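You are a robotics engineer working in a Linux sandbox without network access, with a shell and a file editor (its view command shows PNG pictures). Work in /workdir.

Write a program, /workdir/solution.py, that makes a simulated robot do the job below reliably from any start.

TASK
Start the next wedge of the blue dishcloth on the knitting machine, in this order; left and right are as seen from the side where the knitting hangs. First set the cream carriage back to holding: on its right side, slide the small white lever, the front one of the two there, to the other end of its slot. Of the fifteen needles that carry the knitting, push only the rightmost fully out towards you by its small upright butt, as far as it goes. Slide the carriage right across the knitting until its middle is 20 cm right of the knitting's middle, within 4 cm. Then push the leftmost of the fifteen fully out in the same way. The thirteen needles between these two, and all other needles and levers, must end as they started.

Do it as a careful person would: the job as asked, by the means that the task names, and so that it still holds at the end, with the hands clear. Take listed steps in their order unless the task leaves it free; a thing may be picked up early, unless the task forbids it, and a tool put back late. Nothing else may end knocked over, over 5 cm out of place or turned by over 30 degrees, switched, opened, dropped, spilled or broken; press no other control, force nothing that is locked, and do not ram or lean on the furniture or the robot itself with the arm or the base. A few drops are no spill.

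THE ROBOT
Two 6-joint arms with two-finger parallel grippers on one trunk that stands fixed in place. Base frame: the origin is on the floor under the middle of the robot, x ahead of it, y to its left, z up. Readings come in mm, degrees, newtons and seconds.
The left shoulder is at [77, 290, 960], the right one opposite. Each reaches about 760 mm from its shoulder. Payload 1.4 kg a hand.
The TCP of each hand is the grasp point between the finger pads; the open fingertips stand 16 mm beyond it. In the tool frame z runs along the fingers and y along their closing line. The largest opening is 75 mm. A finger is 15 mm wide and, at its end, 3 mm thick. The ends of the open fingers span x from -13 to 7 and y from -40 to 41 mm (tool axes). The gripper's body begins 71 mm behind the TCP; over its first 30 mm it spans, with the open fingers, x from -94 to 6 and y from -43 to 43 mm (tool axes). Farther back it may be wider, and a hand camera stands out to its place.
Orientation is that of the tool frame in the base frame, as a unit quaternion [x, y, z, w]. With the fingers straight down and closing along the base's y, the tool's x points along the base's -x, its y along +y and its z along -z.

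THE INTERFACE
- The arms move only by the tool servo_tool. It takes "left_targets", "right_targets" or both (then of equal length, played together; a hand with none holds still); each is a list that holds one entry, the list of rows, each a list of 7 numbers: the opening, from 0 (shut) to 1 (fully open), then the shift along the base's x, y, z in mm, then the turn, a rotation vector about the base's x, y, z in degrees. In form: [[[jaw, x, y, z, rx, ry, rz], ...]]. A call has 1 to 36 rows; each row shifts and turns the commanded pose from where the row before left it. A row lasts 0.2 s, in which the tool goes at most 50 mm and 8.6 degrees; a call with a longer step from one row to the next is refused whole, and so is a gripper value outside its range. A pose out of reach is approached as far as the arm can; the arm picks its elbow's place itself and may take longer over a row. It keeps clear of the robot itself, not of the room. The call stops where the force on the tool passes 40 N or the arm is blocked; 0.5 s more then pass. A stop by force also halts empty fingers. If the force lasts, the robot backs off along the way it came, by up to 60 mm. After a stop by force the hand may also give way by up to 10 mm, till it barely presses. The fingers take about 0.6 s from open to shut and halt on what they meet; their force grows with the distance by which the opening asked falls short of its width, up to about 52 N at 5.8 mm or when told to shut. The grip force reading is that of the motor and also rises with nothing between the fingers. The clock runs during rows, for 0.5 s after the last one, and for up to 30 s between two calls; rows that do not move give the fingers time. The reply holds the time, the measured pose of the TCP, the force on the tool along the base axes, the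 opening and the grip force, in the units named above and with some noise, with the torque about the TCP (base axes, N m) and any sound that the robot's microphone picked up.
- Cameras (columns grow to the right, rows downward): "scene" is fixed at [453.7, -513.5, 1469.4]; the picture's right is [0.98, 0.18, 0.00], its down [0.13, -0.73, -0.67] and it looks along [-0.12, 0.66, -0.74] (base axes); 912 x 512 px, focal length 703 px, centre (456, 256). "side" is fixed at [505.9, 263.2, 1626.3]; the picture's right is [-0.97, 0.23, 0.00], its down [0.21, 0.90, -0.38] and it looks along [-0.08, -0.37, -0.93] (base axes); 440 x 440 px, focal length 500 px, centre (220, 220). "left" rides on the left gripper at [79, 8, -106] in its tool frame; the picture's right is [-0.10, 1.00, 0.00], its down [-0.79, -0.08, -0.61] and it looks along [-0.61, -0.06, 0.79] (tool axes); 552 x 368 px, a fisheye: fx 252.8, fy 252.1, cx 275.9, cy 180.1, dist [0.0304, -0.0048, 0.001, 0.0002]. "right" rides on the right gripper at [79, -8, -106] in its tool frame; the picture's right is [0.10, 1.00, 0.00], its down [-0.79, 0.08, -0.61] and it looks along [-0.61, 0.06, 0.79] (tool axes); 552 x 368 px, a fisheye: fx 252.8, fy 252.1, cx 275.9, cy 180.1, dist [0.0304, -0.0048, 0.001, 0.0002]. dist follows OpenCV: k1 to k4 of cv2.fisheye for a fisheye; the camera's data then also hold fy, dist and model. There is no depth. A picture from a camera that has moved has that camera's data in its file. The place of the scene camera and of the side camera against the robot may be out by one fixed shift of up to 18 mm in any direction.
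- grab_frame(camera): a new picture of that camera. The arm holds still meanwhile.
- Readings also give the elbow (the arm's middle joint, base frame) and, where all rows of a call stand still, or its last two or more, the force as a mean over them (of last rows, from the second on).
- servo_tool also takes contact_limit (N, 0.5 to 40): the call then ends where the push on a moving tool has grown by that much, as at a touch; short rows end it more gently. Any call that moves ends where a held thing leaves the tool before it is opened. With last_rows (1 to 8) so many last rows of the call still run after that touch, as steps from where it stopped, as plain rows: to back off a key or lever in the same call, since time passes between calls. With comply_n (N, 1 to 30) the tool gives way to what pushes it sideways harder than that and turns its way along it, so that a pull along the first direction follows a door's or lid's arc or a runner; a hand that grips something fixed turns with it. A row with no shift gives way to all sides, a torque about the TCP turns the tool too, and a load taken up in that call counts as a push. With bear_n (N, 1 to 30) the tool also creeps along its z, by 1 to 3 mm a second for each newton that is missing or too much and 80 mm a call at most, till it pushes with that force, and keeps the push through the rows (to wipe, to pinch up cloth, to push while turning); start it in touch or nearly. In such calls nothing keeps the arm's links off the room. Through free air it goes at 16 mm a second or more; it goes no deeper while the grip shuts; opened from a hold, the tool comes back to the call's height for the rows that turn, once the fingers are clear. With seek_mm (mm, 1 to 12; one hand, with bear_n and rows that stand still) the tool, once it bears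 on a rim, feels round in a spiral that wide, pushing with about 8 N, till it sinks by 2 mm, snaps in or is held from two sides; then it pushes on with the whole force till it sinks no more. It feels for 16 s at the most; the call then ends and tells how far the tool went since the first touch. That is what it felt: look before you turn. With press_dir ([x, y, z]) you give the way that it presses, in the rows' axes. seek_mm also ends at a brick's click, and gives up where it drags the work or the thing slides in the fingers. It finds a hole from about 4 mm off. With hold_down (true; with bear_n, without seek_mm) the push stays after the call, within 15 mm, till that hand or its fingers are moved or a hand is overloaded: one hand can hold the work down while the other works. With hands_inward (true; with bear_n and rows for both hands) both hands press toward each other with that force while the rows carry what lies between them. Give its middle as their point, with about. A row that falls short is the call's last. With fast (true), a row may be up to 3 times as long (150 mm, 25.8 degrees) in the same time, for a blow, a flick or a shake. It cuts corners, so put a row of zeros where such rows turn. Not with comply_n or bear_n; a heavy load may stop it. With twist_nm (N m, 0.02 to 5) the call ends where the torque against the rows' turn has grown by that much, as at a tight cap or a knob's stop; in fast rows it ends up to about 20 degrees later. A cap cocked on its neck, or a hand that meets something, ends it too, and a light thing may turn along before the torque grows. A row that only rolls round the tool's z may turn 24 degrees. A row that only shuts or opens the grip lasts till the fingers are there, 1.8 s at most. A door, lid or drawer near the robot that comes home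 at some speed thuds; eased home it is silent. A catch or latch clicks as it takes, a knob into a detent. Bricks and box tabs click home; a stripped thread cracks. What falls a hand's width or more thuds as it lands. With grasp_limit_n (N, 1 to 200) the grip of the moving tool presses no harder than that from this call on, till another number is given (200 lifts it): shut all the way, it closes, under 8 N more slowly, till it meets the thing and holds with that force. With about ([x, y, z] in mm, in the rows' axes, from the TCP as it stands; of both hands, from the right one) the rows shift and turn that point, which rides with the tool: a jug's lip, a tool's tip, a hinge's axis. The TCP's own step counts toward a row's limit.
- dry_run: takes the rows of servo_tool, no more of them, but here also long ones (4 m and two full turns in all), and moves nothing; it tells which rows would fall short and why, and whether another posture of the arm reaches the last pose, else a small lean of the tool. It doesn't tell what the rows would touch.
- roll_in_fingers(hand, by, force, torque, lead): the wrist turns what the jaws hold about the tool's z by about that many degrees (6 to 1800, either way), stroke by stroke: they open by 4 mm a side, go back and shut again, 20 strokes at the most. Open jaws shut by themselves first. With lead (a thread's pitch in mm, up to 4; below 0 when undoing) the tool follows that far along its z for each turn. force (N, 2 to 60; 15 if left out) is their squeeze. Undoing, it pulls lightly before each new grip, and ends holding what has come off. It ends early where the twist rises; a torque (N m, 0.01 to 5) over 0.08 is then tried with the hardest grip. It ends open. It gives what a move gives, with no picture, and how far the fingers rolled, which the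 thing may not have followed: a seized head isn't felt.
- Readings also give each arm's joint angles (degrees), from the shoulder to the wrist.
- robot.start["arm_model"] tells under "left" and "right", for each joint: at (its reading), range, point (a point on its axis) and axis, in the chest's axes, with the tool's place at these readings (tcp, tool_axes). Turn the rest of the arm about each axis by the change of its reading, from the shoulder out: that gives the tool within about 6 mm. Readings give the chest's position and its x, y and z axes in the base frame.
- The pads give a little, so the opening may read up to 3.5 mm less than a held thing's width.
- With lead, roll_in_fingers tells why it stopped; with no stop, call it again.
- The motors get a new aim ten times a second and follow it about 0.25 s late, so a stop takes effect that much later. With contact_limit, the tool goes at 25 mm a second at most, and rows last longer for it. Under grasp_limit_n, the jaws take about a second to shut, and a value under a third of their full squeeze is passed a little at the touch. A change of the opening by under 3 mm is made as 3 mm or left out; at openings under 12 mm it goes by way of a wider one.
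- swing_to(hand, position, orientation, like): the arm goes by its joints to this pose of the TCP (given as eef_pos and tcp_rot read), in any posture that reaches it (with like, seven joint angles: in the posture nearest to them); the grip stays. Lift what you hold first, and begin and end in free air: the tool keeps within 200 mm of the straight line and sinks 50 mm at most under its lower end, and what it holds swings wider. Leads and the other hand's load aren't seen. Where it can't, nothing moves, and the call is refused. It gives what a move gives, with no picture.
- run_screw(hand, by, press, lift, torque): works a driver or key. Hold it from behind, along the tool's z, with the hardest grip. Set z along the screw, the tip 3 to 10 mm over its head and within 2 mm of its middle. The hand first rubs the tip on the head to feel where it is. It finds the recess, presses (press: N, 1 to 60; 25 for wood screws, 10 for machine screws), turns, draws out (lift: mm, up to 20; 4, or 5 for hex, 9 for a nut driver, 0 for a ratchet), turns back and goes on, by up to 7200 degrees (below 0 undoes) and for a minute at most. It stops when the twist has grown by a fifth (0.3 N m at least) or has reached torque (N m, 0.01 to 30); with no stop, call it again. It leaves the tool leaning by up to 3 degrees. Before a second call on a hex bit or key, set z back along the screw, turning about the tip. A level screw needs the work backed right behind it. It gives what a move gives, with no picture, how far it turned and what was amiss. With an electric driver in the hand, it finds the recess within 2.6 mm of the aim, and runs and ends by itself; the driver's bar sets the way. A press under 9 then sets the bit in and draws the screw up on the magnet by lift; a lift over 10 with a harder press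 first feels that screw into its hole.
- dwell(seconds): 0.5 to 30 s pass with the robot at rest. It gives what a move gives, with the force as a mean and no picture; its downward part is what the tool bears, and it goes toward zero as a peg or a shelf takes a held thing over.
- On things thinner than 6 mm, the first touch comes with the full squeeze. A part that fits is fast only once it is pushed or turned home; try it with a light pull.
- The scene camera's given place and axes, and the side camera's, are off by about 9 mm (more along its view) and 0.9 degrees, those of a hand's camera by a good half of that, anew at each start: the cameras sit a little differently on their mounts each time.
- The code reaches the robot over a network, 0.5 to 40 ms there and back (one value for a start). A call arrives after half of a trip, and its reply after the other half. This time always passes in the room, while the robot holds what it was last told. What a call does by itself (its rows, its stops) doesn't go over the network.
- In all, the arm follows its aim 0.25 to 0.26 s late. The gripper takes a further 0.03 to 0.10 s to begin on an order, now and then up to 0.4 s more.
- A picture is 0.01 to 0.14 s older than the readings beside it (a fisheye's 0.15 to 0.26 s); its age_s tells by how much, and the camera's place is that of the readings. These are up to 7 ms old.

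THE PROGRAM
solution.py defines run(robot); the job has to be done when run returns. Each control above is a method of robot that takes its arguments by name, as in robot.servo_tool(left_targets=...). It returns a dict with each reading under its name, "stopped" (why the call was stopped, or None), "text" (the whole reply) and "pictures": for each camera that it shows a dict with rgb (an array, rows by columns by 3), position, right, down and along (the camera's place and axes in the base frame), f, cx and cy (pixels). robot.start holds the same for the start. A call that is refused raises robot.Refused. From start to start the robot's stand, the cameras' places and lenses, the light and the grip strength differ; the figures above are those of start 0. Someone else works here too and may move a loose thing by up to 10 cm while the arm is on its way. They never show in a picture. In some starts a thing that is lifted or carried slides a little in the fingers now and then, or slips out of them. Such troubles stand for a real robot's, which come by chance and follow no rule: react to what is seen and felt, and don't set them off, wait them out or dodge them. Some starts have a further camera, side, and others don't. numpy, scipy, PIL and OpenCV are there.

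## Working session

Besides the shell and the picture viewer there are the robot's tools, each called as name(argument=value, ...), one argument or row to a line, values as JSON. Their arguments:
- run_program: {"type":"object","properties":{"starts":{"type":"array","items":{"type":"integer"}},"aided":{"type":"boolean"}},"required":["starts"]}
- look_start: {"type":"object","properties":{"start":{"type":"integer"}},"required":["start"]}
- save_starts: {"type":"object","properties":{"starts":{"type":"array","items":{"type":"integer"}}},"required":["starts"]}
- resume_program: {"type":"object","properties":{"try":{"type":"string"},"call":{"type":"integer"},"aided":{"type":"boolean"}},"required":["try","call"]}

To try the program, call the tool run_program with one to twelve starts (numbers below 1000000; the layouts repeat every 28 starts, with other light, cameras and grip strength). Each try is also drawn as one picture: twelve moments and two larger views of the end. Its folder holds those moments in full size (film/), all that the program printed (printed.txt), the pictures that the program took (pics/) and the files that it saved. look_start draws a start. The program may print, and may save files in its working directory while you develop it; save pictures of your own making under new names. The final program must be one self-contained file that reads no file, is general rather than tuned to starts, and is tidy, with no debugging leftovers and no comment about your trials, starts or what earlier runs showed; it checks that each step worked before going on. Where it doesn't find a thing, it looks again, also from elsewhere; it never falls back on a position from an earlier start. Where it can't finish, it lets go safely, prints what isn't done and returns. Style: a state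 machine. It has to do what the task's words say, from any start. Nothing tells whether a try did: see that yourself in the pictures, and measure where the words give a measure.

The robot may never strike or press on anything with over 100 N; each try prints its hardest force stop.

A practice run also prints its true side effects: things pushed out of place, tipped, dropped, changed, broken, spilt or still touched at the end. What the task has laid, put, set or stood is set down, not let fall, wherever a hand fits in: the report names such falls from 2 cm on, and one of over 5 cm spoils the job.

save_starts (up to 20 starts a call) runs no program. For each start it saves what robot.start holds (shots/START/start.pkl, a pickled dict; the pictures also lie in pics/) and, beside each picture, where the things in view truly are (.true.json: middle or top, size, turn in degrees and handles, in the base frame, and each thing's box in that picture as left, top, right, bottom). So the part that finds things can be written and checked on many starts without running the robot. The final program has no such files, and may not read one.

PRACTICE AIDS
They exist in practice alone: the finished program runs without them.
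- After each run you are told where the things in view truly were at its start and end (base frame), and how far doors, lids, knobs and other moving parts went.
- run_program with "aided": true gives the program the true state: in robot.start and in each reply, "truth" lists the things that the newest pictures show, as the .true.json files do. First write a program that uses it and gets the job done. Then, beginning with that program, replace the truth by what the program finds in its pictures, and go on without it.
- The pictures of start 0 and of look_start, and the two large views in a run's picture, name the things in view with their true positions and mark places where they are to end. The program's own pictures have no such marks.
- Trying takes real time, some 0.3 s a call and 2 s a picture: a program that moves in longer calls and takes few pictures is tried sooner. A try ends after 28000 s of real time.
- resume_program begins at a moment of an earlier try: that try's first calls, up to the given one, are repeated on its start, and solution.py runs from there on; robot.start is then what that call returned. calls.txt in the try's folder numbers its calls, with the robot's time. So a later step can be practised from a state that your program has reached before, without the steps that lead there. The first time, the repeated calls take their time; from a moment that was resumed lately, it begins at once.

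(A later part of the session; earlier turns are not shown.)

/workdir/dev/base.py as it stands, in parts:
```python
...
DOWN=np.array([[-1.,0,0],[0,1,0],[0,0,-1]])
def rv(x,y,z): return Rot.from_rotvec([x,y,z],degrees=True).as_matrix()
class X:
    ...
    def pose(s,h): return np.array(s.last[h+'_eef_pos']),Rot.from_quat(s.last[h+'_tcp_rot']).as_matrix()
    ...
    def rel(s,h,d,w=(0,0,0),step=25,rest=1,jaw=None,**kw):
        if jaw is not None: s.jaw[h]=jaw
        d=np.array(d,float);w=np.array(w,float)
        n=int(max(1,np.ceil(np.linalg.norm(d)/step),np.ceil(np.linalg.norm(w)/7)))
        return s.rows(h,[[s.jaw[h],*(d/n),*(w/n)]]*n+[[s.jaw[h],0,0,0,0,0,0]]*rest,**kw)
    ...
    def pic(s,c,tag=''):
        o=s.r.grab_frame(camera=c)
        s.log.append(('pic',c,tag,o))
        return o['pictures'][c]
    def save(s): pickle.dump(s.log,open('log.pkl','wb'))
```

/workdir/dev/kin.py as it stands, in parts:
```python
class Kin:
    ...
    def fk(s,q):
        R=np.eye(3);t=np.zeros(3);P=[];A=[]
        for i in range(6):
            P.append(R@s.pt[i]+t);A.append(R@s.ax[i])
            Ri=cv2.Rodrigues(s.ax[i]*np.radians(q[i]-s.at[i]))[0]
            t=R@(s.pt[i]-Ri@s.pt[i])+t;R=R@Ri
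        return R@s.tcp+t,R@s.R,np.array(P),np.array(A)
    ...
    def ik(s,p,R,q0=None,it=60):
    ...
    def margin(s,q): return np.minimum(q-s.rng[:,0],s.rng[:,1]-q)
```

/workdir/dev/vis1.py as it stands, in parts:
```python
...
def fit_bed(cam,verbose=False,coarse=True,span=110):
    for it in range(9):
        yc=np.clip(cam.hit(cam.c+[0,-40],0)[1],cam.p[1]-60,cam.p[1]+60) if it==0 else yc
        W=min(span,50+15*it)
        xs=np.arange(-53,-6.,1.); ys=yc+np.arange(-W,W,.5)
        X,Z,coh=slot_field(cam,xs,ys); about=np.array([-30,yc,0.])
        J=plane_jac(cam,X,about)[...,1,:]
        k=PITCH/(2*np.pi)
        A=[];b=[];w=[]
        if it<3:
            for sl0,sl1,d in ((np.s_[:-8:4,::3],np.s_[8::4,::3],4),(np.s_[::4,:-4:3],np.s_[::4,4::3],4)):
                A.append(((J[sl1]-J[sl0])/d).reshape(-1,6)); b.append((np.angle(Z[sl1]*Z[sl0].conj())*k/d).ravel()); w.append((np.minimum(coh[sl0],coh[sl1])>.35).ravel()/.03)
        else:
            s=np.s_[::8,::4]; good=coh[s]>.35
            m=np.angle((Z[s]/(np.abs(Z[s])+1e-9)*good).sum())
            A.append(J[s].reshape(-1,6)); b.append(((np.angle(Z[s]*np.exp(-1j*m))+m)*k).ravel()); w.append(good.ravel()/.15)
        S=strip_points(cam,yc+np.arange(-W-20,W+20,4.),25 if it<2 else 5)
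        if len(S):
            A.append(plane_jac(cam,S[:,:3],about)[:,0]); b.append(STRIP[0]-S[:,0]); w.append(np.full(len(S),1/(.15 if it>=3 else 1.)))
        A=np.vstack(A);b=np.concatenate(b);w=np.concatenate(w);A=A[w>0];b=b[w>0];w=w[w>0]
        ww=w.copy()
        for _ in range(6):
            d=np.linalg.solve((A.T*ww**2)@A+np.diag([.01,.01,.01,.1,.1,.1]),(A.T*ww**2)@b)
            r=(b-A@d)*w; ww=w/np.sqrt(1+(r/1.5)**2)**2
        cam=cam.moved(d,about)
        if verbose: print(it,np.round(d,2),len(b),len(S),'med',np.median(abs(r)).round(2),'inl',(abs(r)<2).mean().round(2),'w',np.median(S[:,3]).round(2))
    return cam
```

View /workdir/view/a.png

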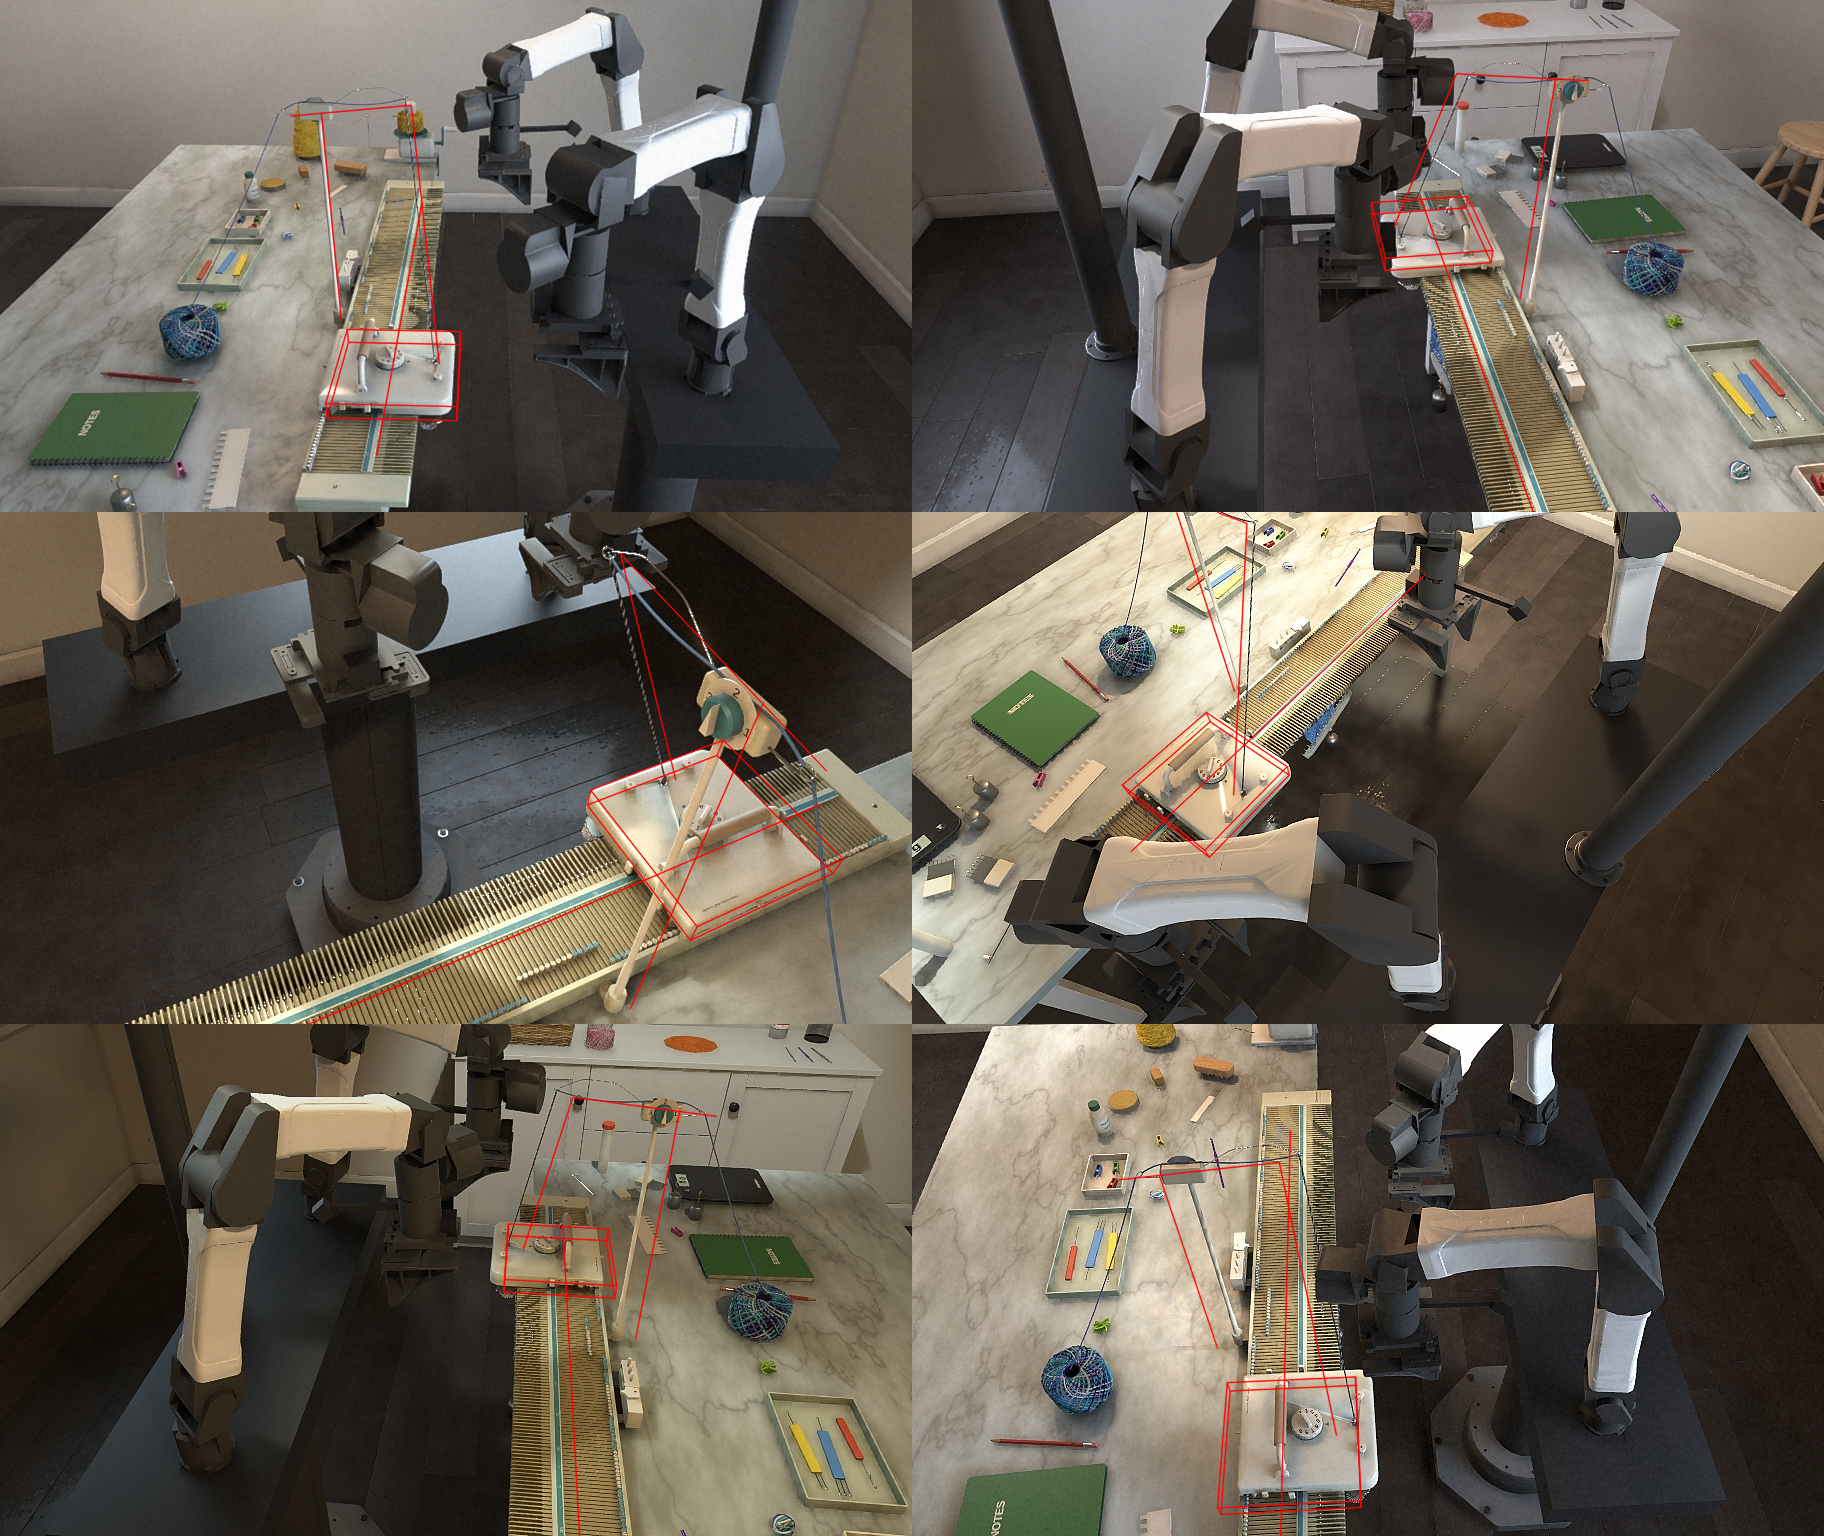

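```bash
cd /workdir; cat > dev/clear.py <<'E'
def ori(a,b,r): return rv(b,0,0)@rv(0,-a,0)@rv(0,0,r)@DOWN
TIP=np.array([5.5,0,13.])
def body_points(K,q,h):
    p,R,P,A=K.fk(q); sg=1 if h=='left' else -1
    T=[]
    for z in np.linspace(-62,-10,7):
        xm=-6-.87*(13-z) if z>-40 else -52-1.6*(-40-z)
        w=6+(-12-z)*13/43
        for x in np.linspace(xm,5.5,5):
            for y in(-w,w):T.append([x,y,z,0])
    for z in(-68,-85):
        for x in np.linspace(-94,6,8):
            for y in np.linspace(-43,43,7):T.append([x,y,z,0])
    for z in(-100,-120,-140,-160):T.append([-44,0,z,31])
    n0=len(T)
    for x in np.linspace(-10,75,8):T.append([x,8*sg,-106,6])
    T.append([85,8*sg,-114,17])
    T=np.array(T,float);W=np.c_[T[:,:3]@R.T+p,T[:,3]]
    names=['hand']*n0+['cam']*(len(T)-n0)
    c=P[4]-A[4]*((P[4]-P[5])@A[4]); out=(P[4]-c)/np.linalg.norm(P[4]-c)
    E=[[*(c+out*t),36] for t in(55,70)]+[[*P[3],40],[*((P[3]+P[4])/2),35]]
    names+=['m5']*2+['wrist']*2
    up=np.cross(A[2],P[3]-P[2]);up/=np.linalg.norm(up);up*=np.sign(up[2])
    e=P[2]+up*0
    for t in np.linspace(0,1,10):E.append([*(P[3]+(e+up*55-P[3])*t),35]);names.append('fore')
    return np.vstack([W,E]),names
def segd(X,a,b):
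    a=np.array(a,float);b=np.array(b,float);t=np.clip((X-a)@(b-a)/((b-a)@(b-a)),0,1);return np.linalg.norm(X-a-t[:,None]*(b-a),axis=1)
def boxd(X,lo,hi):
    d=np.maximum(np.array(lo)-X,X-np.array(hi));return np.linalg.norm(np.maximum(d,0),axis=1)+np.minimum(d.max(1),0)
def clearance(K,q,h,O,yc):
    W,names=body_points(K,q,h);X=W[:,:3]-O;r=W[:,3]
    D={'mast':segd(X,[58,84,-10],[58,84,400])-5,'yarn':np.minimum(segd(X,[-89,84,414],[-140,yc,40]),segd(X,[-89,84,414],[58,84,400])),
       'car':boxd(X,[-172,yc-99,0],[28,yc+99,36]),'handle':np.minimum(segd(X,[-33,yc-75,68],[-33,yc+75,68])-9,segd(X,[-69,yc,30],[-69,yc,35])-22),
       'bed':boxd(X,[-125,-500,-50],[31,500,6]),'counter':boxd(X,[40,-115,-20],[75,-15,30])}
    return {k:(round(float((v-r).min())),names[int((v-r).argmin())]) for k,v in D.items()}
E
cat > dev/reach2.py <<'E'
exec(open('dev/base.py').read());exec(open('dev/kin.py').read());exec(open('dev/clear.py').read())
import itertools,sys
st=pickle.load(open('shots/0/start.pkl','rb'))
K={h:Kin(st,h) for h in('left','right')}
OS=[np.array([620,-46.75,795]),np.array([570,3.25,795]),np.array([570,-46.75,795])]
def ev(h,abr,tips,ycs):
    R=ori(*abr);res={};mg=np.full(6,999.);qs=[]
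    for O in OS:
        for tip,yc in zip(tips,ycs):
            sg=1 if h=='right' else -1
            q,e=K[h].ik(O+tip-R@TIP,R,[25,70,40,30,90,np.clip(25-sg*abr[2],-110,110)])
            if e>1:return None
            mg=np.minimum(mg,K[h].margin(q));qs.append(q)
            for k,v in clearance(K[h],q,h,O,yc).items():
                if k not in res or v[0]<res[k][0]:res[k]=v
    return res,mg.round(),qs[0].round()
if __name__=='__main__':
  print('needle1')
  for abr in itertools.product((20,25,30),(0,8,16),(-75,-88)):
    print(abr,ev('right',abr,[[10,2,1],[-45,2,1],[10,2,40]],[273]*3))
  print('needle15')
  for abr in itertools.product((20,25,30),(0,-8,-16),(75,88)):
    print(abr,ev('left',abr,[[10,89,1],[-45,89,1],[10,89,40]],[-155]*3))
  print('lever')
  out=[]
  for h in('right','left'):
   for abr in itertools.product((20,30,40,50,60),(0,15,30,45),(-90,-60,-30,0,30,60,90,120)):
    r=ev(h,abr,[[-75,168,22],[-48,168,22]],[273]*2)
    if r and r[1].min()>8: out.append((min(v[0] for k,v in r[0].items()),h,abr,r))
  for o in sorted(out,key=lambda o:-o[0])[:40]:print(o)
E
python3 dev/reach2.py
```

```text
needle1
(20, 0, -75) None
(20, 0, -88) None
(20, 8, -75) ({'mast': (86, 'hand'), 'yarn': (129, 'cam'), 'car': (124, 'cam'), 'handle': (123, 'cam'), 'bed': (13, 'hand'), 'counter': (24, 'hand')}, array([144.,  40.,  12.,  21.,  85.,  13.]), array([19., 73., 32., 53., 89., 96.]))
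(20, 8, -88) None
(20, 16, -75) ({'mast': (96, 'hand'), 'yarn': (140, 'cam'), 'car': (142, 'cam'), 'handle': (141, 'cam'), 'bed': (8, 'hand'), 'counter': (23, 'hand')}, array([146.,  49.,  37.,  38.,  80.,  12.]), array([17., 69., 44., 43., 82., 97.]))
(20, 16, -88) None
(25, 0, -75) ({'mast': (72, 'm5'), 'yarn': (120, 'cam'), 'car': (102, 'cam'), 'handle': (106, 'cam'), 'bed': (14, 'hand'), 'counter': (28, 'hand')}, array([140.,  49.,  30.,  32.,  75.,  13.]), array([22., 69., 40., 48., 99., 95.]))
(25, 0, -88) None
(25, 8, -75) ({'mast': (89, 'hand'), 'yarn': (129, 'cam'), 'car': (120, 'cam'), 'handle': (122, 'cam'), 'bed': (12, 'hand'), 'counter': (27, 'hand')}, array([143.,  53.,  44.,  43.,  82.,  12.]), array([20., 65., 51., 38., 92., 96.]))
(25, 8, -88) None
(25, 16, -75) ({'mast': (97, 'hand'), 'yarn': (139, 'cam'), 'car': (137, 'cam'), 'handle': (139, 'cam'), 'bed': (7, 'hand'), 'counter': (27, 'hand')}, array([145.,  55.,  53.,  51.,  82.,  11.]), array([18., 63., 58., 31., 84., 98.]))
(25, 16, -88) None
(30, 0, -75) ({'mast': (81, 'm5'), 'yarn': (121, 'cam'), 'car': (98, 'cam'), 'handle': (107, 'cam'), 'bed': (12, 'hand'), 'counter': (30, 'hand')}, array([139.,  56.,  49.,  47.,  72.,  13.]), array([ 23.,  62.,  55.,  34., 101.,  95.]))
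(30, 0, -88) None
(30, 8, -75) ({'mast': (93, 'hand'), 'yarn': (128, 'cam'), 'car': (115, 'cam'), 'handle': (122, 'cam'), 'bed': (12, 'hand'), 'counter': (30, 'hand')}, array([142.,  58.,  57.,  55.,  79.,  12.]), array([21., 60., 62., 27., 94., 97.]))
(30, 8, -88) None
(30, 16, -75) ({'mast': (98, 'hand'), 'yarn': (138, 'cam'), 'car': (132, 'cam'), 'handle': (138, 'cam'), 'bed': (7, 'hand'), 'counter': (30, 'hand')}, array([144.,  60.,  64.,  62.,  84.,  10.]), array([19., 58., 68., 20., 86., 99.]))
(30, 16, -88) None
needle15
(20, 0, 75) None
(20, 0, 88) None
(20, -8, 75) ({'mast': (23, 'm5'), 'yarn': (91, 'cam'), 'car': (103, 'cam'), 'handle': (99, 'cam'), 'bed': (13, 'hand'), 'counter': (111, 'hand')}, array([149.,  40.,  12.,  21.,  86.,  18.]), array([20., 74., 31., 54., 90., 96.]))
(20, -8, 88) ({'mast': (30, 'm5'), 'yarn': (92, 'cam'), 'car': (106, 'cam'), 'handle': (96, 'cam'), 'bed': (11, 'hand'), 'counter': (112, 'hand')}, array([148.,  50.,  34.,  33.,  86.,   4.]), array([ 20.,  68.,  43.,  47.,  90., 109.]))
(20, -16, 75) ({'mast': (36, 'hand'), 'yarn': (99, 'cam'), 'car': (121, 'cam'), 'handle': (117, 'cam'), 'bed': (8, 'hand'), 'counter': (114, 'hand')}, array([151.,  49.,  36.,  37.,  78.,  17.]), array([17., 69., 44., 43., 82., 97.]))
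(20, -16, 88) ({'mast': (40, 'hand'), 'yarn': (102, 'cam'), 'car': (124, 'cam'), 'handle': (116, 'cam'), 'bed': (6, 'hand'), 'counter': (115, 'hand')}, array([151.,  53.,  46.,  43.,  78.,   4.]), array([ 18.,  65.,  52.,  39.,  82., 110.]))
(25, 0, 75) ({'mast': (19, 'm5'), 'yarn': (83, 'cam'), 'car': (81, 'cam'), 'handle': (81, 'cam'), 'bed': (14, 'hand'), 'counter': (108, 'hand')}, array([145.,  49.,  29.,  31.,  77.,  18.]), array([23., 69., 39., 48., 99., 96.]))
(25, 0, 88) ({'mast': (28, 'm5'), 'yarn': (84, 'cam'), 'car': (83, 'cam'), 'handle': (76, 'cam'), 'bed': (14, 'hand'), 'counter': (109, 'cam')}, array([145.,  53.,  41.,  38.,  77.,   4.]), array([ 23.,  65.,  48.,  43.,  99., 109.]))
(25, -8, 75) ({'mast': (34, 'm5'), 'yarn': (89, 'cam'), 'car': (98, 'cam'), 'handle': (98, 'cam'), 'bed': (12, 'hand'), 'counter': (111, 'hand')}, array([148.,  53.,  43.,  42.,  84.,  17.]), array([20., 65., 50., 39., 92., 97.]))
(25, -8, 88) ({'mast': (41, 'hand'), 'yarn': (91, 'cam'), 'car': (101, 'cam'), 'handle': (94, 'cam'), 'bed': (9, 'hand'), 'counter': (113, 'hand')}, array([148.,  56.,  51.,  47.,  84.,   4.]), array([ 21.,  62.,  57.,  35.,  92., 110.]))
(25, -16, 75) ({'mast': (44, 'hand'), 'yarn': (97, 'cam'), 'car': (115, 'cam'), 'handle': (115, 'cam'), 'bed': (7, 'hand'), 'counter': (114, 'hand')}, array([151.,  55.,  52.,  51.,  80.,  16.]), array([18., 63., 58., 31., 84., 98.]))
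(25, -16, 88) ({'mast': (47, 'hand'), 'yarn': (99, 'cam'), 'car': (119, 'cam'), 'handle': (113, 'cam'), 'bed': (5, 'hand'), 'counter': (116, 'hand')}, array([150.,  58.,  58.,  54.,  80.,   3.]), array([ 18.,  60.,  63.,  27.,  84., 112.]))
(30, 0, 75) ({'mast': (34, 'm5'), 'yarn': (83, 'cam'), 'car': (76, 'cam'), 'handle': (82, 'cam'), 'bed': (12, 'hand'), 'counter': (109, 'hand')}, array([144.,  55.,  48.,  46.,  74.,  18.]), array([ 23.,  63.,  55.,  35., 101.,  95.]))
(30, 0, 88) ({'mast': (44, 'm5'), 'yarn': (83, 'cam'), 'car': (79, 'cam'), 'handle': (76, 'cam'), 'bed': (12, 'hand'), 'counter': (110, 'hand')}, array([144.,  58.,  55.,  50.,  74.,   4.]), array([ 23.,  60.,  61.,  31., 101., 109.]))
(30, -8, 75) ({'mast': (47, 'm5'), 'yarn': (89, 'cam'), 'car': (93, 'cam'), 'handle': (97, 'cam'), 'bed': (12, 'hand'), 'counter': (112, 'hand')}, array([147.,  58.,  57.,  54.,  82.,  17.]), array([21., 60., 62., 27., 94., 97.]))
(30, -8, 88) ({'mast': (49, 'hand'), 'yarn': (88, 'cam'), 'car': (97, 'cam'), 'handle': (93, 'cam'), 'bed': (8, 'hand'), 'counter': (113, 'hand')}, array([147.,  60.,  62.,  58.,  81.,   3.]), array([ 21.,  58.,  67.,  24.,  94., 110.]))
(30, -16, 75) ({'mast': (51, 'hand'), 'yarn': (96, 'cam'), 'car': (109, 'cam'), 'handle': (113, 'cam'), 'bed': (7, 'hand'), 'counter': (115, 'hand')}, array([150.,  59.,  63.,  62.,  82.,  15.]), array([19., 59., 68., 20., 86., 99.]))
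(30, -16, 88) ({'mast': (51, 'hand'), 'yarn': (96, 'cam'), 'car': (114, 'cam'), 'handle': (111, 'cam'), 'bed': (3, 'hand'), 'counter': (116, 'hand')}, array([149.,  61.,  62.,  65.,  82.,   1.]), array([ 19.,  57.,  72.,  17.,  86., 113.]))
lever
(19, 'right', (20, 45, -30), ({'mast': (28, 'hand'), 'yarn': (89, 'cam'), 'car': (19, 'hand'), 'handle': (45, 'hand'), 'bed': (23, 'hand'), 'counter': (74, 'hand')}, array([135.,  48.,  47.,  70.,  64.,  34.]), array([31., 63., 63., 10., 67., 78.])))
(18, 'right', (20, 45, 0), ({'mast': (35, 'hand'), 'yarn': (88, 'hand'), 'car': (18, 'hand'), 'handle': (42, 'hand'), 'bed': (27, 'hand'), 'counter': (86, 'hand')}, array([134.,  44.,  34.,  62.,  64.,  63.]), array([32., 65., 55., 16., 67., 49.])))
(18, 'right', (20, 45, 30), ({'mast': (30, 'hand'), 'yarn': (62, 'm5'), 'car': (18, 'hand'), 'handle': (29, 'hand'), 'bed': (29, 'hand'), 'counter': (129, 'hand')}, array([132.,  42.,  26.,  57.,  66.,  92.]), array([34., 65., 51., 19., 69., 21.])))
(18, 'right', (30, 45, -30), ({'mast': (50, 'hand'), 'yarn': (88, 'cam'), 'car': (18, 'hand'), 'handle': (47, 'hand'), 'bed': (24, 'hand'), 'counter': (87, 'hand')}, array([132.,  56.,  66.,  73.,  73.,  31.]), array([33., 57., 78., -6., 76., 82.])))
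(17, 'right', (20, 30, -60), ({'mast': (53, 'hand'), 'yarn': (27, 'cam'), 'car': (17, 'hand'), 'handle': (40, 'hand'), 'bed': (23, 'hand'), 'counter': (94, 'hand')}, array([132.,  48.,  40.,  54.,  75.,   9.]), array([ 34.,  62.,  59.,  26.,  78., 102.])))
(17, 'right', (30, 45, 0), ({'mast': (55, 'hand'), 'yarn': (74, 'm5'), 'car': (17, 'hand'), 'handle': (44, 'hand'), 'bed': (26, 'hand'), 'counter': (92, 'hand')}, array([131.,  55.,  58.,  79.,  73.,  60.]), array([34., 58., 72., -1., 77., 53.])))
(17, 'right', (40, 45, -30), ({'mast': (73, 'hand'), 'yarn': (86, 'cam'), 'car': (17, 'hand'), 'handle': (48, 'hand'), 'bed': (24, 'hand'), 'counter': (102, 'hand')}, array([129.,  59.,  74.,  61.,  83.,  29.]), array([ 36.,  55.,  88., -19.,  86.,  85.])))
(17, 'left', (40, 45, -30), ({'mast': (73, 'hand'), 'yarn': (74, 'cam'), 'car': (17, 'hand'), 'handle': (48, 'hand'), 'bed': (24, 'hand'), 'counter': (102, 'hand')}, array([131.,  50.,  51.,  49.,  32.,  94.]), array([ 38.,  62.,  64.,  36., 145., -19.])))
(16, 'right', (20, 45, 60), ({'mast': (64, 'm5'), 'yarn': (35, 'm5'), 'car': (16, 'hand'), 'handle': (21, 'hand'), 'bed': (24, 'cam'), 'counter': (137, 'hand')}, array([129.,  46.,  33.,  60.,  67., 110.]), array([36., 63., 54., 18., 70., -7.])))
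(16, 'right', (30, 45, 30), ({'mast': (49, 'hand'), 'yarn': (47, 'm5'), 'car': (16, 'hand'), 'handle': (31, 'hand'), 'bed': (28, 'hand'), 'counter': (136, 'hand')}, array([129.,  54.,  54.,  79.,  75.,  89.]), array([36., 58., 68.,  3., 78., 24.])))
(16, 'left', (30, 30, -60), ({'mast': (72, 'hand'), 'yarn': (21, 'cam'), 'car': (16, 'hand'), 'handle': (43, 'hand'), 'bed': (23, 'hand'), 'counter': (105, 'hand')}, array([134.,  47.,  39.,  33.,  47.,  77.]), array([ 36.,  63.,  56.,  49., 130., -37.])))
(16, 'left', (30, 45, 30), ({'mast': (49, 'hand'), 'yarn': (37, 'fore'), 'car': (16, 'hand'), 'handle': (31, 'hand'), 'bed': (28, 'hand'), 'counter': (132, 'm5')}, array([136.,  41.,  22.,  18.,  36.,  65.]), array([ 33.,  65.,  47.,  60., 142.,  47.])))
(15, 'right', (30, 45, 60), ({'mast': (82, 'hand'), 'yarn': (25, 'm5'), 'car': (15, 'hand'), 'handle': (23, 'hand'), 'bed': (17, 'cam'), 'counter': (148, 'hand')}, array([127.,  55.,  55.,  79.,  77., 113.]), array([39., 57., 69.,  3., 80., -4.])))
(15, 'right', (40, 45, 0), ({'mast': (77, 'hand'), 'yarn': (69, 'm5'), 'car': (15, 'hand'), 'handle': (45, 'hand'), 'bed': (25, 'hand'), 'counter': (103, 'hand')}, array([128.,  59.,  72.,  67.,  83.,  58.]), array([ 37.,  54.,  83., -14.,  87.,  55.])))
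(15, 'right', (50, 45, -30), ({'mast': (96, 'hand'), 'yarn': (82, 'cam'), 'car': (15, 'hand'), 'handle': (49, 'hand'), 'bed': (15, 'hand'), 'counter': (118, 'hand')}, array([126.,  60.,  69.,  51.,  73.,  28.]), array([ 39.,  54.,  94., -31.,  97.,  86.])))
(15, 'left', (30, 45, 60), ({'mast': (79, 'm5'), 'yarn': (29, 'hand'), 'car': (15, 'hand'), 'handle': (23, 'hand'), 'bed': (24, 'cam'), 'counter': (148, 'hand')}, array([137.,  55.,  48.,  31.,  36.,  37.]), array([ 33.,  57.,  62.,  53., 142.,  76.])))
(15, 'left', (40, 30, -60), ({'mast': (92, 'hand'), 'yarn': (27, 'cam'), 'car': (15, 'hand'), 'handle': (44, 'hand'), 'bed': (22, 'hand'), 'counter': (118, 'hand')}, array([132.,  59.,  66.,  60.,  43.,  70.]), array([ 37.,  54.,  77.,  25., 134., -44.])))
(15, 'left', (40, 45, 0), ({'mast': (77, 'hand'), 'yarn': (65, 'fore'), 'car': (15, 'hand'), 'handle': (45, 'hand'), 'bed': (25, 'hand'), 'counter': (103, 'hand')}, array([133.,  54.,  54.,  51.,  32., 103.]), array([ 36.,  58.,  67.,  35., 145.,   9.])))
(15, 'left', (50, 45, -30), ({'mast': (96, 'hand'), 'yarn': (71, 'cam'), 'car': (15, 'hand'), 'handle': (49, 'hand'), 'bed': (15, 'hand'), 'counter': (118, 'hand')}, array([130.,  60.,  66.,  80.,  29.,  81.]), array([ 39.,  54.,  85.,   6., 147., -32.])))
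(14, 'right', (20, 45, 90), ({'mast': (90, 'm5'), 'yarn': (18, 'm5'), 'car': (14, 'hand'), 'handle': (22, 'hand'), 'bed': (29, 'cam'), 'counter': (115, 'cam')}, array([127.,  52.,  45.,  67.,  69.,  81.]), array([ 39.,  59.,  61.,  14.,  72., -36.])))
(14, 'right', (30, 30, -30), ({'mast': (49, 'hand'), 'yarn': (50, 'm5'), 'car': (14, 'hand'), 'handle': (41, 'hand'), 'bed': (30, 'hand'), 'counter': (99, 'hand')}, array([130.,  52.,  49.,  66.,  84.,  37.]), array([36., 59., 64., 16., 87., 75.])))
(14, 'right', (40, 45, 30), ({'mast': (71, 'hand'), 'yarn': (44, 'm5'), 'car': (14, 'hand'), 'handle': (32, 'hand'), 'bed': (26, 'hand'), 'counter': (145, 'hand')}, array([126.,  59.,  68.,  71.,  83.,  87.]), array([ 39.,  54.,  79., -10.,  89.,  26.])))
(14, 'left', (30, 30, -30), ({'mast': (49, 'hand'), 'yarn': (40, 'fore'), 'car': (14, 'hand'), 'handle': (41, 'hand'), 'bed': (30, 'hand'), 'counter': (99, 'hand')}, array([136.,  45.,  31.,  28.,  48., 104.]), array([ 34.,  63.,  52.,  52., 130.,  -9.])))
(14, 'left', (40, 45, 30), ({'mast': (71, 'hand'), 'yarn': (54, 'fore'), 'car': (14, 'hand'), 'handle': (32, 'hand'), 'bed': (26, 'hand'), 'counter': (145, 'hand')}, array([135.,  60.,  63.,  55.,  33.,  76.]), array([ 35.,  53.,  75.,  31., 144.,  36.])))
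(13, 'right', (30, 30, 0), ({'mast': (55, 'hand'), 'yarn': (28, 'm5'), 'car': (13, 'hand'), 'handle': (36, 'hand'), 'bed': (31, 'hand'), 'counter': (121, 'hand')}, array([129.,  46.,  34.,  56.,  84.,  66.]), array([37., 62., 54., 23., 87., 46.])))
(13, 'right', (40, 30, -30), ({'mast': (71, 'hand'), 'yarn': (47, 'm5'), 'car': (13, 'hand'), 'handle': (44, 'hand'), 'bed': (27, 'hand'), 'counter': (113, 'hand')}, array([127.,  59.,  66.,  82.,  77.,  36.]), array([38., 54., 77.,  0., 96., 77.])))
(13, 'right', (50, 45, 0), ({'mast': (99, 'hand'), 'yarn': (66, 'm5'), 'car': (13, 'hand'), 'handle': (47, 'hand'), 'bed': (22, 'hand'), 'counter': (118, 'hand')}, array([125.,  61.,  72.,  56.,  73.,  58.]), array([ 40.,  53.,  90., -26.,  98.,  57.])))
(13, 'left', (30, 30, 0), ({'mast': (55, 'hand'), 'yarn': (22, 'fore'), 'car': (13, 'hand'), 'handle': (36, 'hand'), 'bed': (31, 'hand'), 'counter': (121, 'hand')}, array([138.,  50.,  37.,  31.,  48.,  96.]), array([ 32.,  60.,  56.,  50., 129.,  18.])))
(13, 'left', (40, 30, -30), ({'mast': (71, 'hand'), 'yarn': (58, 'fore'), 'car': (13, 'hand'), 'handle': (44, 'hand'), 'bed': (27, 'hand'), 'counter': (113, 'hand')}, array([134.,  60.,  63.,  58.,  44.,  98.]), array([ 35.,  53.,  75.,  27., 133., -16.])))
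(13, 'left', (50, 30, -60), ({'mast': (111, 'hand'), 'yarn': (32, 'cam'), 'car': (13, 'hand'), 'handle': (46, 'hand'), 'bed': (16, 'hand'), 'counter': (132, 'hand')}, array([131.,  65.,  59.,  76.,  39.,  62.]), array([ 38.,  50.,  93.,   1., 136., -52.])))
(12, 'right', (30, 15, -60), ({'mast': (67, 'hand'), 'yarn': (15, 'cam'), 'car': (12, 'hand'), 'handle': (36, 'hand'), 'bed': (32, 'hand'), 'counter': (129, 'hand')}, array([126.,  49.,  39.,  50.,  76.,  11.]), array([ 39.,  61.,  56.,  31.,  98., 101.])))
(12, 'right', (30, 45, 90), ({'mast': (106, 'hand'), 'yarn': (14, 'm5'), 'car': (12, 'hand'), 'handle': (24, 'hand'), 'bed': (23, 'cam'), 'counter': (136, 'cam')}, array([124.,  57.,  60.,  81.,  79.,  84.]), array([ 41.,  55.,  72.,   0.,  82., -32.])))
(12, 'right', (40, 45, 60), ({'mast': (97, 'hand'), 'yarn': (22, 'hand'), 'car': (12, 'hand'), 'handle': (26, 'hand'), 'bed': (18, 'cam'), 'counter': (159, 'hand')}, array([124.,  59.,  67.,  72.,  80., 115.]), array([41., 54., 78., -9., 91., -2.])))
(12, 'right', (50, 45, 30), ({'mast': (94, 'hand'), 'yarn': (42, 'm5'), 'car': (12, 'hand'), 'handle': (34, 'hand'), 'bed': (25, 'hand'), 'counter': (157, 'hand')}, array([123.,  61.,  76.,  61.,  71.,  87.]), array([ 42.,  53.,  86., -22., 100.,  28.])))
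(12, 'left', (40, 45, 60), ({'mast': (97, 'hand'), 'yarn': (22, 'hand'), 'car': (12, 'hand'), 'handle': (26, 'hand'), 'bed': (27, 'cam'), 'counter': (159, 'hand')}, array([136.,  67.,  66.,  62.,  33.,  48.]), array([ 33.,  47.,  85.,  25., 144.,  64.])))
(12, 'left', (50, 45, 0), ({'mast': (99, 'hand'), 'yarn': (78, 'hand'), 'car': (12, 'cam'), 'handle': (47, 'hand'), 'bed': (22, 'hand'), 'counter': (118, 'hand')}, array([132.,  63.,  64.,  80.,  30., 109.]), array([ 37.,  51.,  88.,   5., 146.,  -4.])))
(12, 'left', (50, 45, 30), ({'mast': (94, 'hand'), 'yarn': (55, 'hand'), 'car': (12, 'hand'), 'handle': (34, 'hand'), 'bed': (25, 'hand'), 'counter': (157, 'hand')}, array([134.,  68.,  59.,  77.,  31.,  89.]), array([ 35.,  46.,  94.,   2., 144.,  23.])))
(11, 'right', (20, 45, 120), ({'mast': (98, 'cam'), 'yarn': (22, 'm5'), 'car': (11, 'hand'), 'handle': (32, 'hand'), 'bed': (28, 'hand'), 'counter': (89, 'cam')}, array([125.,  57.,  58.,  75.,  70.,  52.]), array([ 40.,  56.,  71.,   8.,  73., -64.])))
(11, 'right', (40, 15, -60), ({'mast': (87, 'hand'), 'yarn': (22, 'm5'), 'car': (11, 'hand'), 'handle': (39, 'hand'), 'bed': (29, 'hand'), 'counter': (141, 'hand')}, array([124.,  57.,  59.,  68.,  67.,  11.]), array([ 41.,  55.,  72.,  13., 106., 101.])))
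(11, 'right', (40, 30, 0), ({'mast': (77, 'hand'), 'yarn': (22, 'm5'), 'car': (11, 'hand'), 'handle': (37, 'hand'), 'bed': (29, 'hand'), 'counter': (131, 'hand')}, array([126.,  56.,  56.,  77.,  76.,  65.]), array([40., 56., 69.,  6., 97., 48.])))
```

```bash
cd /workdir; sed -i 's/^STRIP=.*/STRIP=np.array([-56.7,0,1.3])/; s/np.arange(-53,-6.,1.)/np.arange(-49,-4.,1.)/' dev/vis1.py
cat > dev/arm0.py <<'E'
def ori(a,b,r): return rv(b,0,0)@rv(0,-a,0)@rv(0,0,r)@DOWN
TIP=np.array([5.5,0,13.])
class A:
    def __init__(s,x,h):
        s.x=x;s.h=h;s.K=Kin(x.r.start,h);s.p,s.R=x.pose(h);s.qc=s.q()
    def q(s):
        return s.K.ik(*s.x.pose(s.h),np.array(s.x.last[s.h+'_joint angles'])[s.K.keep])[0]
    def to(s,p,R,jaw=None,**kw):
        o=s.x.rel(s.h,p-s.p,Rot.from_matrix(R@s.R.T).as_rotvec(degrees=True),jaw=jaw,**kw)
        s.p,s.R=np.array(p,float),R;s.qc=s.K.ik(p,R,s.q())[0]
        if o['stopped']:print('STOP',o['stopped'])
        return o
    def tip(s,t,R,**kw): return s.to(np.array(t)-R@TIP,R,**kw)
    def toq(s,q,**kw):
        o=s.to(*s.K.fk(q)[:2],**kw);s.qc=np.array(q);return o
def origin(robot):
    c=[t for t in robot.start['truth'] if t['name']=='carriage'][0]['centre']
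    return np.array(c)-[544,226,813]+[620,-46.75,795]
E
cat > dev/e3.py <<'E'
def run(robot):
    np.set_printoptions(precision=2)
    x=X(robot);a=A(x,'right');O=origin(robot)
    R=ori(24,10,-75)
    a.tip(O+[-200,-60,130],R)
    x.pic('right','far')
    a.tip(O+[-45,-20,70],R)
    x.pic('right','open')
    a.tip(O+[-40,-20,40],R)
    x.pic('right','open')
    a.tip(O+[-40,-20,40],R,jaw=0,rest=5)
    x.pic('right','shut')
    a.tip(O+[-10,-20,40],R)
    x.pic('right','shut')
    rec=[]
    q0=a.qc.copy()
    for j,st in enumerate([.1,.25,.25,.2,.2,.2]):
        for k,sg in enumerate([1]*7+[-1]*14+[1]*7):
            q=a.qc.copy();q[j]+=sg*st;o=a.toq(q,rest=0)
            rec.append((j,q-q0,a.q()-q0,o['right_wrist_force']))
            if k in(6,20): x.pic('right',f'j{j}')
    pickle.dump(rec,open('rec.pkl','wb'))
    R2=ori(30,40,-45)
    a.tip(O+[-60,40,80],R2)
    x.pic('right','lever')
    a.tip(O+[-70,120,60],R2)
    x.pic('right','lever')
    a.tip(O+[-80,150,35],R2)
    x.pic('right','lever');x.pic('scene')
    a.tip(O+[-80,140,45],ori(30,40,0))
    x.pic('right','lever')
    a.tip(O+[-70,110,65],ori(30,30,70))
    x.pic('right','lever')
    a.tip(O+[-250,-50,150],ori(20,0,0))
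    x.save()
E
cat dev/base.py dev/kin.py dev/arm0.py dev/e3.py > solution.py
```

```text
(no output)
```

run_program(
  starts=[0,1],
  aided=true,
)

```text
start 0: the program ran to its end; ended at 147 s after 202 calls; force stops 0; side effects: none; picture: runs/005_start0/film.png
truly, at the start (base frame, mm): right hold lever middle [574.0, 147.0, 805.0], slid to 13.0 (shut 0.0, open 13.0); first left needle middle [583.0, -47.0, 795.0], slid to 22.2 (shut 0.0, open 70.0); carriage middle [544.0, 226.0, 813.0], slid to -276.0 (shut -440.0, open 440.0); stitch dial middle [551.0, 226.0, 834.0], turned to 120.0 degrees (shut 0.0, open 240.0); knitting middle [507.0, -2.0, 756.0], its own corners [[499.0, 25.0, 718.0], [508.0, -53.0, 745.0], [508.0, -50.0, 781.0], [508.0, 46.0, 781.0]], 20% lying open; carriage handle middle [587.0, 226.0, 861.0], turned to 0.0 degrees (shut 0.0, open 80.0); cast-on comb middle [506.0, -30.0, 720.0], turned -90.0 degrees; fourth left needle middle [583.0, -27.0, 795.0], slid to 22.2 (shut 0.0, open 70.0); seventh left needle middle [583.0, -8.0, 795.0], slid to 22.2 (shut 0.0, open 70.0); ninth right needle middle [606.0, -105.0, 795.0], slid to 0.0 (shut 0.0, open 70.0); eighth right needle middle [606.0, -99.0, 795.0], slid to 0.0 (shut 0.0, open 70.0); tenth right needle middle [606.0, -112.0, 795.0], slid to 0.0 (shut 0.0, open 70.0); seventh right needle middle [606.0, -92.0, 795.0], slid to 0.0 (shut 0.0, open 70.0); eleventh right needle middle [606.0, -118.0, 795.0], slid to 0.0 (shut 0.0, open 70.0); sixth right needle middle [606.0, -86.0, 795.0], slid to 0.0 (shut 0.0, open 70.0); twelfth right needle middle [606.0, -125.0, 795.0], slid to 0.0 (shut 0.0, open 70.0)
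truly, at the end (base frame, mm): right hold lever middle [574.0, 147.0, 805.0], slid to 13.0 (shut 0.0, open 13.0); first left needle middle [583.0, -47.0, 795.0], slid to 22.2 (shut 0.0, open 70.0); carriage middle [544.0, 226.0, 813.0], slid to -276.0 (shut -440.0, open 440.0); knitting middle [507.0, -2.0, 756.0], its own corners [[499.0, 25.0, 718.0], [508.0, -53.0, 745.0], [508.0, -50.0, 781.0], [508.0, 46.0, 781.0]], 20% lying open; fourth left needle middle [583.0, -27.0, 795.0], slid to 22.2 (shut 0.0, open 70.0); seventh left needle middle [583.0, -8.0, 795.0], slid to 22.2 (shut 0.0, open 70.0); cast-on comb middle [506.0, -30.0, 720.0], turned -90.0 degrees; seventh right needle middle [606.0, -92.0, 795.0], slid to 0.0 (shut 0.0, open 70.0); eighth right needle middle [606.0, -99.0, 795.0], slid to 0.0 (shut 0.0, open 70.0); sixth right needle middle [606.0, -86.0, 795.0], slid to 0.0 (shut 0.0, open 70.0); ninth right needle middle [606.0, -105.0, 795.0], slid to 0.0 (shut 0.0, open 70.0); fifth right needle middle [606.0, -79.0, 795.0], slid to 0.0 (shut 0.0, open 70.0); tenth right needle middle [606.0, -112.0, 795.0], slid to 0.0 (shut 0.0, open 70.0); fourth right needle middle [606.0, -73.0, 795.0], slid to 0.0 (shut 0.0, open 70.0); eleventh right needle middle [606.0, -118.0, 795.0], slid to 0.0 (shut 0.0, open 70.0); third right needle middle [606.0, -66.0, 795.0], slid to 0.0 (shut 0.0, open 70.0)
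truly, parts that move: right hold lever slides from 0 (shut) to 13 (open) mm: 13 at the start, 13 to 13 on the way, 13 at the end; first left needle slides from 0 (shut) to 70 (open) mm: 22.2 at the start, 22.2 to 22.2 on the way, 22.2 at the end; carriage slides from -440 (shut) to 440 (open) mm: -276 at the start, -276 to -276 on the way, -276 at the end; stitch dial turns from 0 (shut) to 240 (open) degrees: 120 at the start, 120 to 120 on the way, 120 at the end; carriage handle turns from 0 (shut) to 80 (open) degrees: 0 at the start, 0 to 0 on the way, 0 at the end; fourth left needle slides from 0 (shut) to 70 (open) mm: 22.2 at the start, 22.2 to 22.2 on the way, 22.2 at the end; seventh left needle slides from 0 (shut) to 70 (open) mm: 22.2 at the start, 22.2 to 22.2 on the way, 22.2 at the end; ninth right needle slides from 0 (shut) to 70 (open) mm: 0 at the start, 0 to 0 on the way, 0 at the end

start 1: the program ran to its end; ended at 143 s after 202 calls; force stops 0; side effects: none; picture: runs/005_start1/film.png
truly, at the start (base frame, mm): right hold lever middle [524.0, 197.0, 805.0], slid to 13.0 (shut 0.0, open 13.0); first left needle middle [533.0, 3.0, 795.0], slid to 22.2 (shut 0.0, open 70.0); carriage middle [494.0, 276.0, 813.0], slid to -276.0 (shut -440.0, open 440.0); fifteenth left needle middle [533.0, 94.0, 795.0], slid to 22.5 (shut 0.0, open 70.0); stitch dial middle [501.0, 276.0, 834.0], turned to 120.0 degrees (shut 0.0, open 240.0); carriage handle middle [537.0, 276.0, 861.0], turned to 0.0 degrees (shut 0.0, open 80.0); left hold lever middle [537.0, 354.0, 805.0], slid to 0.0 (shut 0.0, open 13.0); right slip lever middle [563.0, 177.0, 816.0], slid to 0.0 (shut 0.0, open 13.0); twenty-eighth left needle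 middle [556.0, 179.0, 795.0], slid to 0.0 (shut 0.0, open 70.0); twenty-seventh left needle middle [556.0, 172.0, 795.0], slid to 0.0 (shut 0.0, open 70.0); twenty-sixth left needle middle [556.0, 166.0, 795.0], slid to 0.0 (shut 0.0, open 70.0); twenty-fifth left needle middle [556.0, 159.0, 795.0], slid to 0.0 (shut 0.0, open 70.0); twenty-fourth left needle middle [556.0, 153.0, 795.0], slid to 0.0 (shut 0.0, open 70.0); twenty-third left needle middle [556.0, 146.0, 795.0], slid to 0.0 (shut 0.0, open 70.0); twenty-second left needle middle [556.0, 140.0, 795.0], slid to 0.0 (shut 0.0, open 70.0); twenty-first left needle middle [556.0, 133.0, 795.0], slid to 0.0 (shut 0.0, open 70.0)
truly, at the end (base frame, mm): right hold lever middle [524.0, 197.0, 805.0], slid to 13.0 (shut 0.0, open 13.0); first left needle middle [533.0, 3.0, 795.0], slid to 22.2 (shut 0.0, open 70.0); carriage middle [494.0, 276.0, 813.0], slid to -276.0 (shut -440.0, open 440.0); fifteenth left needle middle [533.0, 94.0, 795.0], slid to 22.5 (shut 0.0, open 70.0); stitch dial middle [501.0, 276.0, 834.0], turned to 120.0 degrees (shut 0.0, open 240.0); carriage handle middle [537.0, 276.0, 861.0], turned to 0.0 degrees (shut 0.0, open 80.0); knitting middle [457.0, 48.0, 756.0], its own corners [[449.0, 75.0, 718.0], [458.0, -3.0, 745.0], [458.0, 0.0, 781.0], [458.0, 96.0, 781.0]], 20% lying open; second left needle middle [533.0, 10.0, 795.0], slid to 22.2 (shut 0.0, open 70.0); third left needle middle [533.0, 16.0, 795.0], slid to 22.2 (shut 0.0, open 70.0); fourth left needle middle [533.0, 23.0, 795.0], slid to 22.2 (shut 0.0, open 70.0); fifth left needle middle [533.0, 29.0, 795.0], slid to 22.2 (shut 0.0, open 70.0); sixth left needle middle [533.0, 36.0, 795.0], slid to 22.2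 (shut 0.0, open 70.0); left hold lever middle [537.0, 354.0, 805.0], slid to 0.0 (shut 0.0, open 13.0); seventh left needle middle [533.0, 42.0, 795.0], slid to 22.2 (shut 0.0, open 70.0); cast-on comb middle [456.0, 20.0, 720.0], turned -90.0 degrees; eighth left needle middle [533.0, 49.0, 795.0], slid to 22.2 (shut 0.0, open 70.0)
truly, parts that move: right hold lever slides from 0 (shut) to 13 (open) mm: 13 at the start, 13 to 13 on the way, 13 at the end; first left needle slides from 0 (shut) to 70 (open) mm: 22.2 at the start, 22.2 to 22.2 on the way, 22.2 at the end; carriage slides from -440 (shut) to 440 (open) mm: -276 at the start, -276 to -276 on the way, -276 at the end; fifteenth left needle slides from 0 (shut) to 70 (open) mm: 22.5 at the start, 22.5 to 22.5 on the way, 22.5 at the end; stitch dial turns from 0 (shut) to 240 (open) degrees: 120 at the start, 120 to 120 on the way, 120 at the end; carriage handle turns from 0 (shut) to 80 (open) degrees: 0 at the start, 0 to 0 on the way, 0 at the end; left hold lever slides from 0 (shut) to 13 (open) mm: 0 at the start, 0 to 0 on the way, 0 at the end; right slip lever slides from 0 (shut) to 13 (open) mm: 0 at the start, 0 to 0 on the way, 0 at the end
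```

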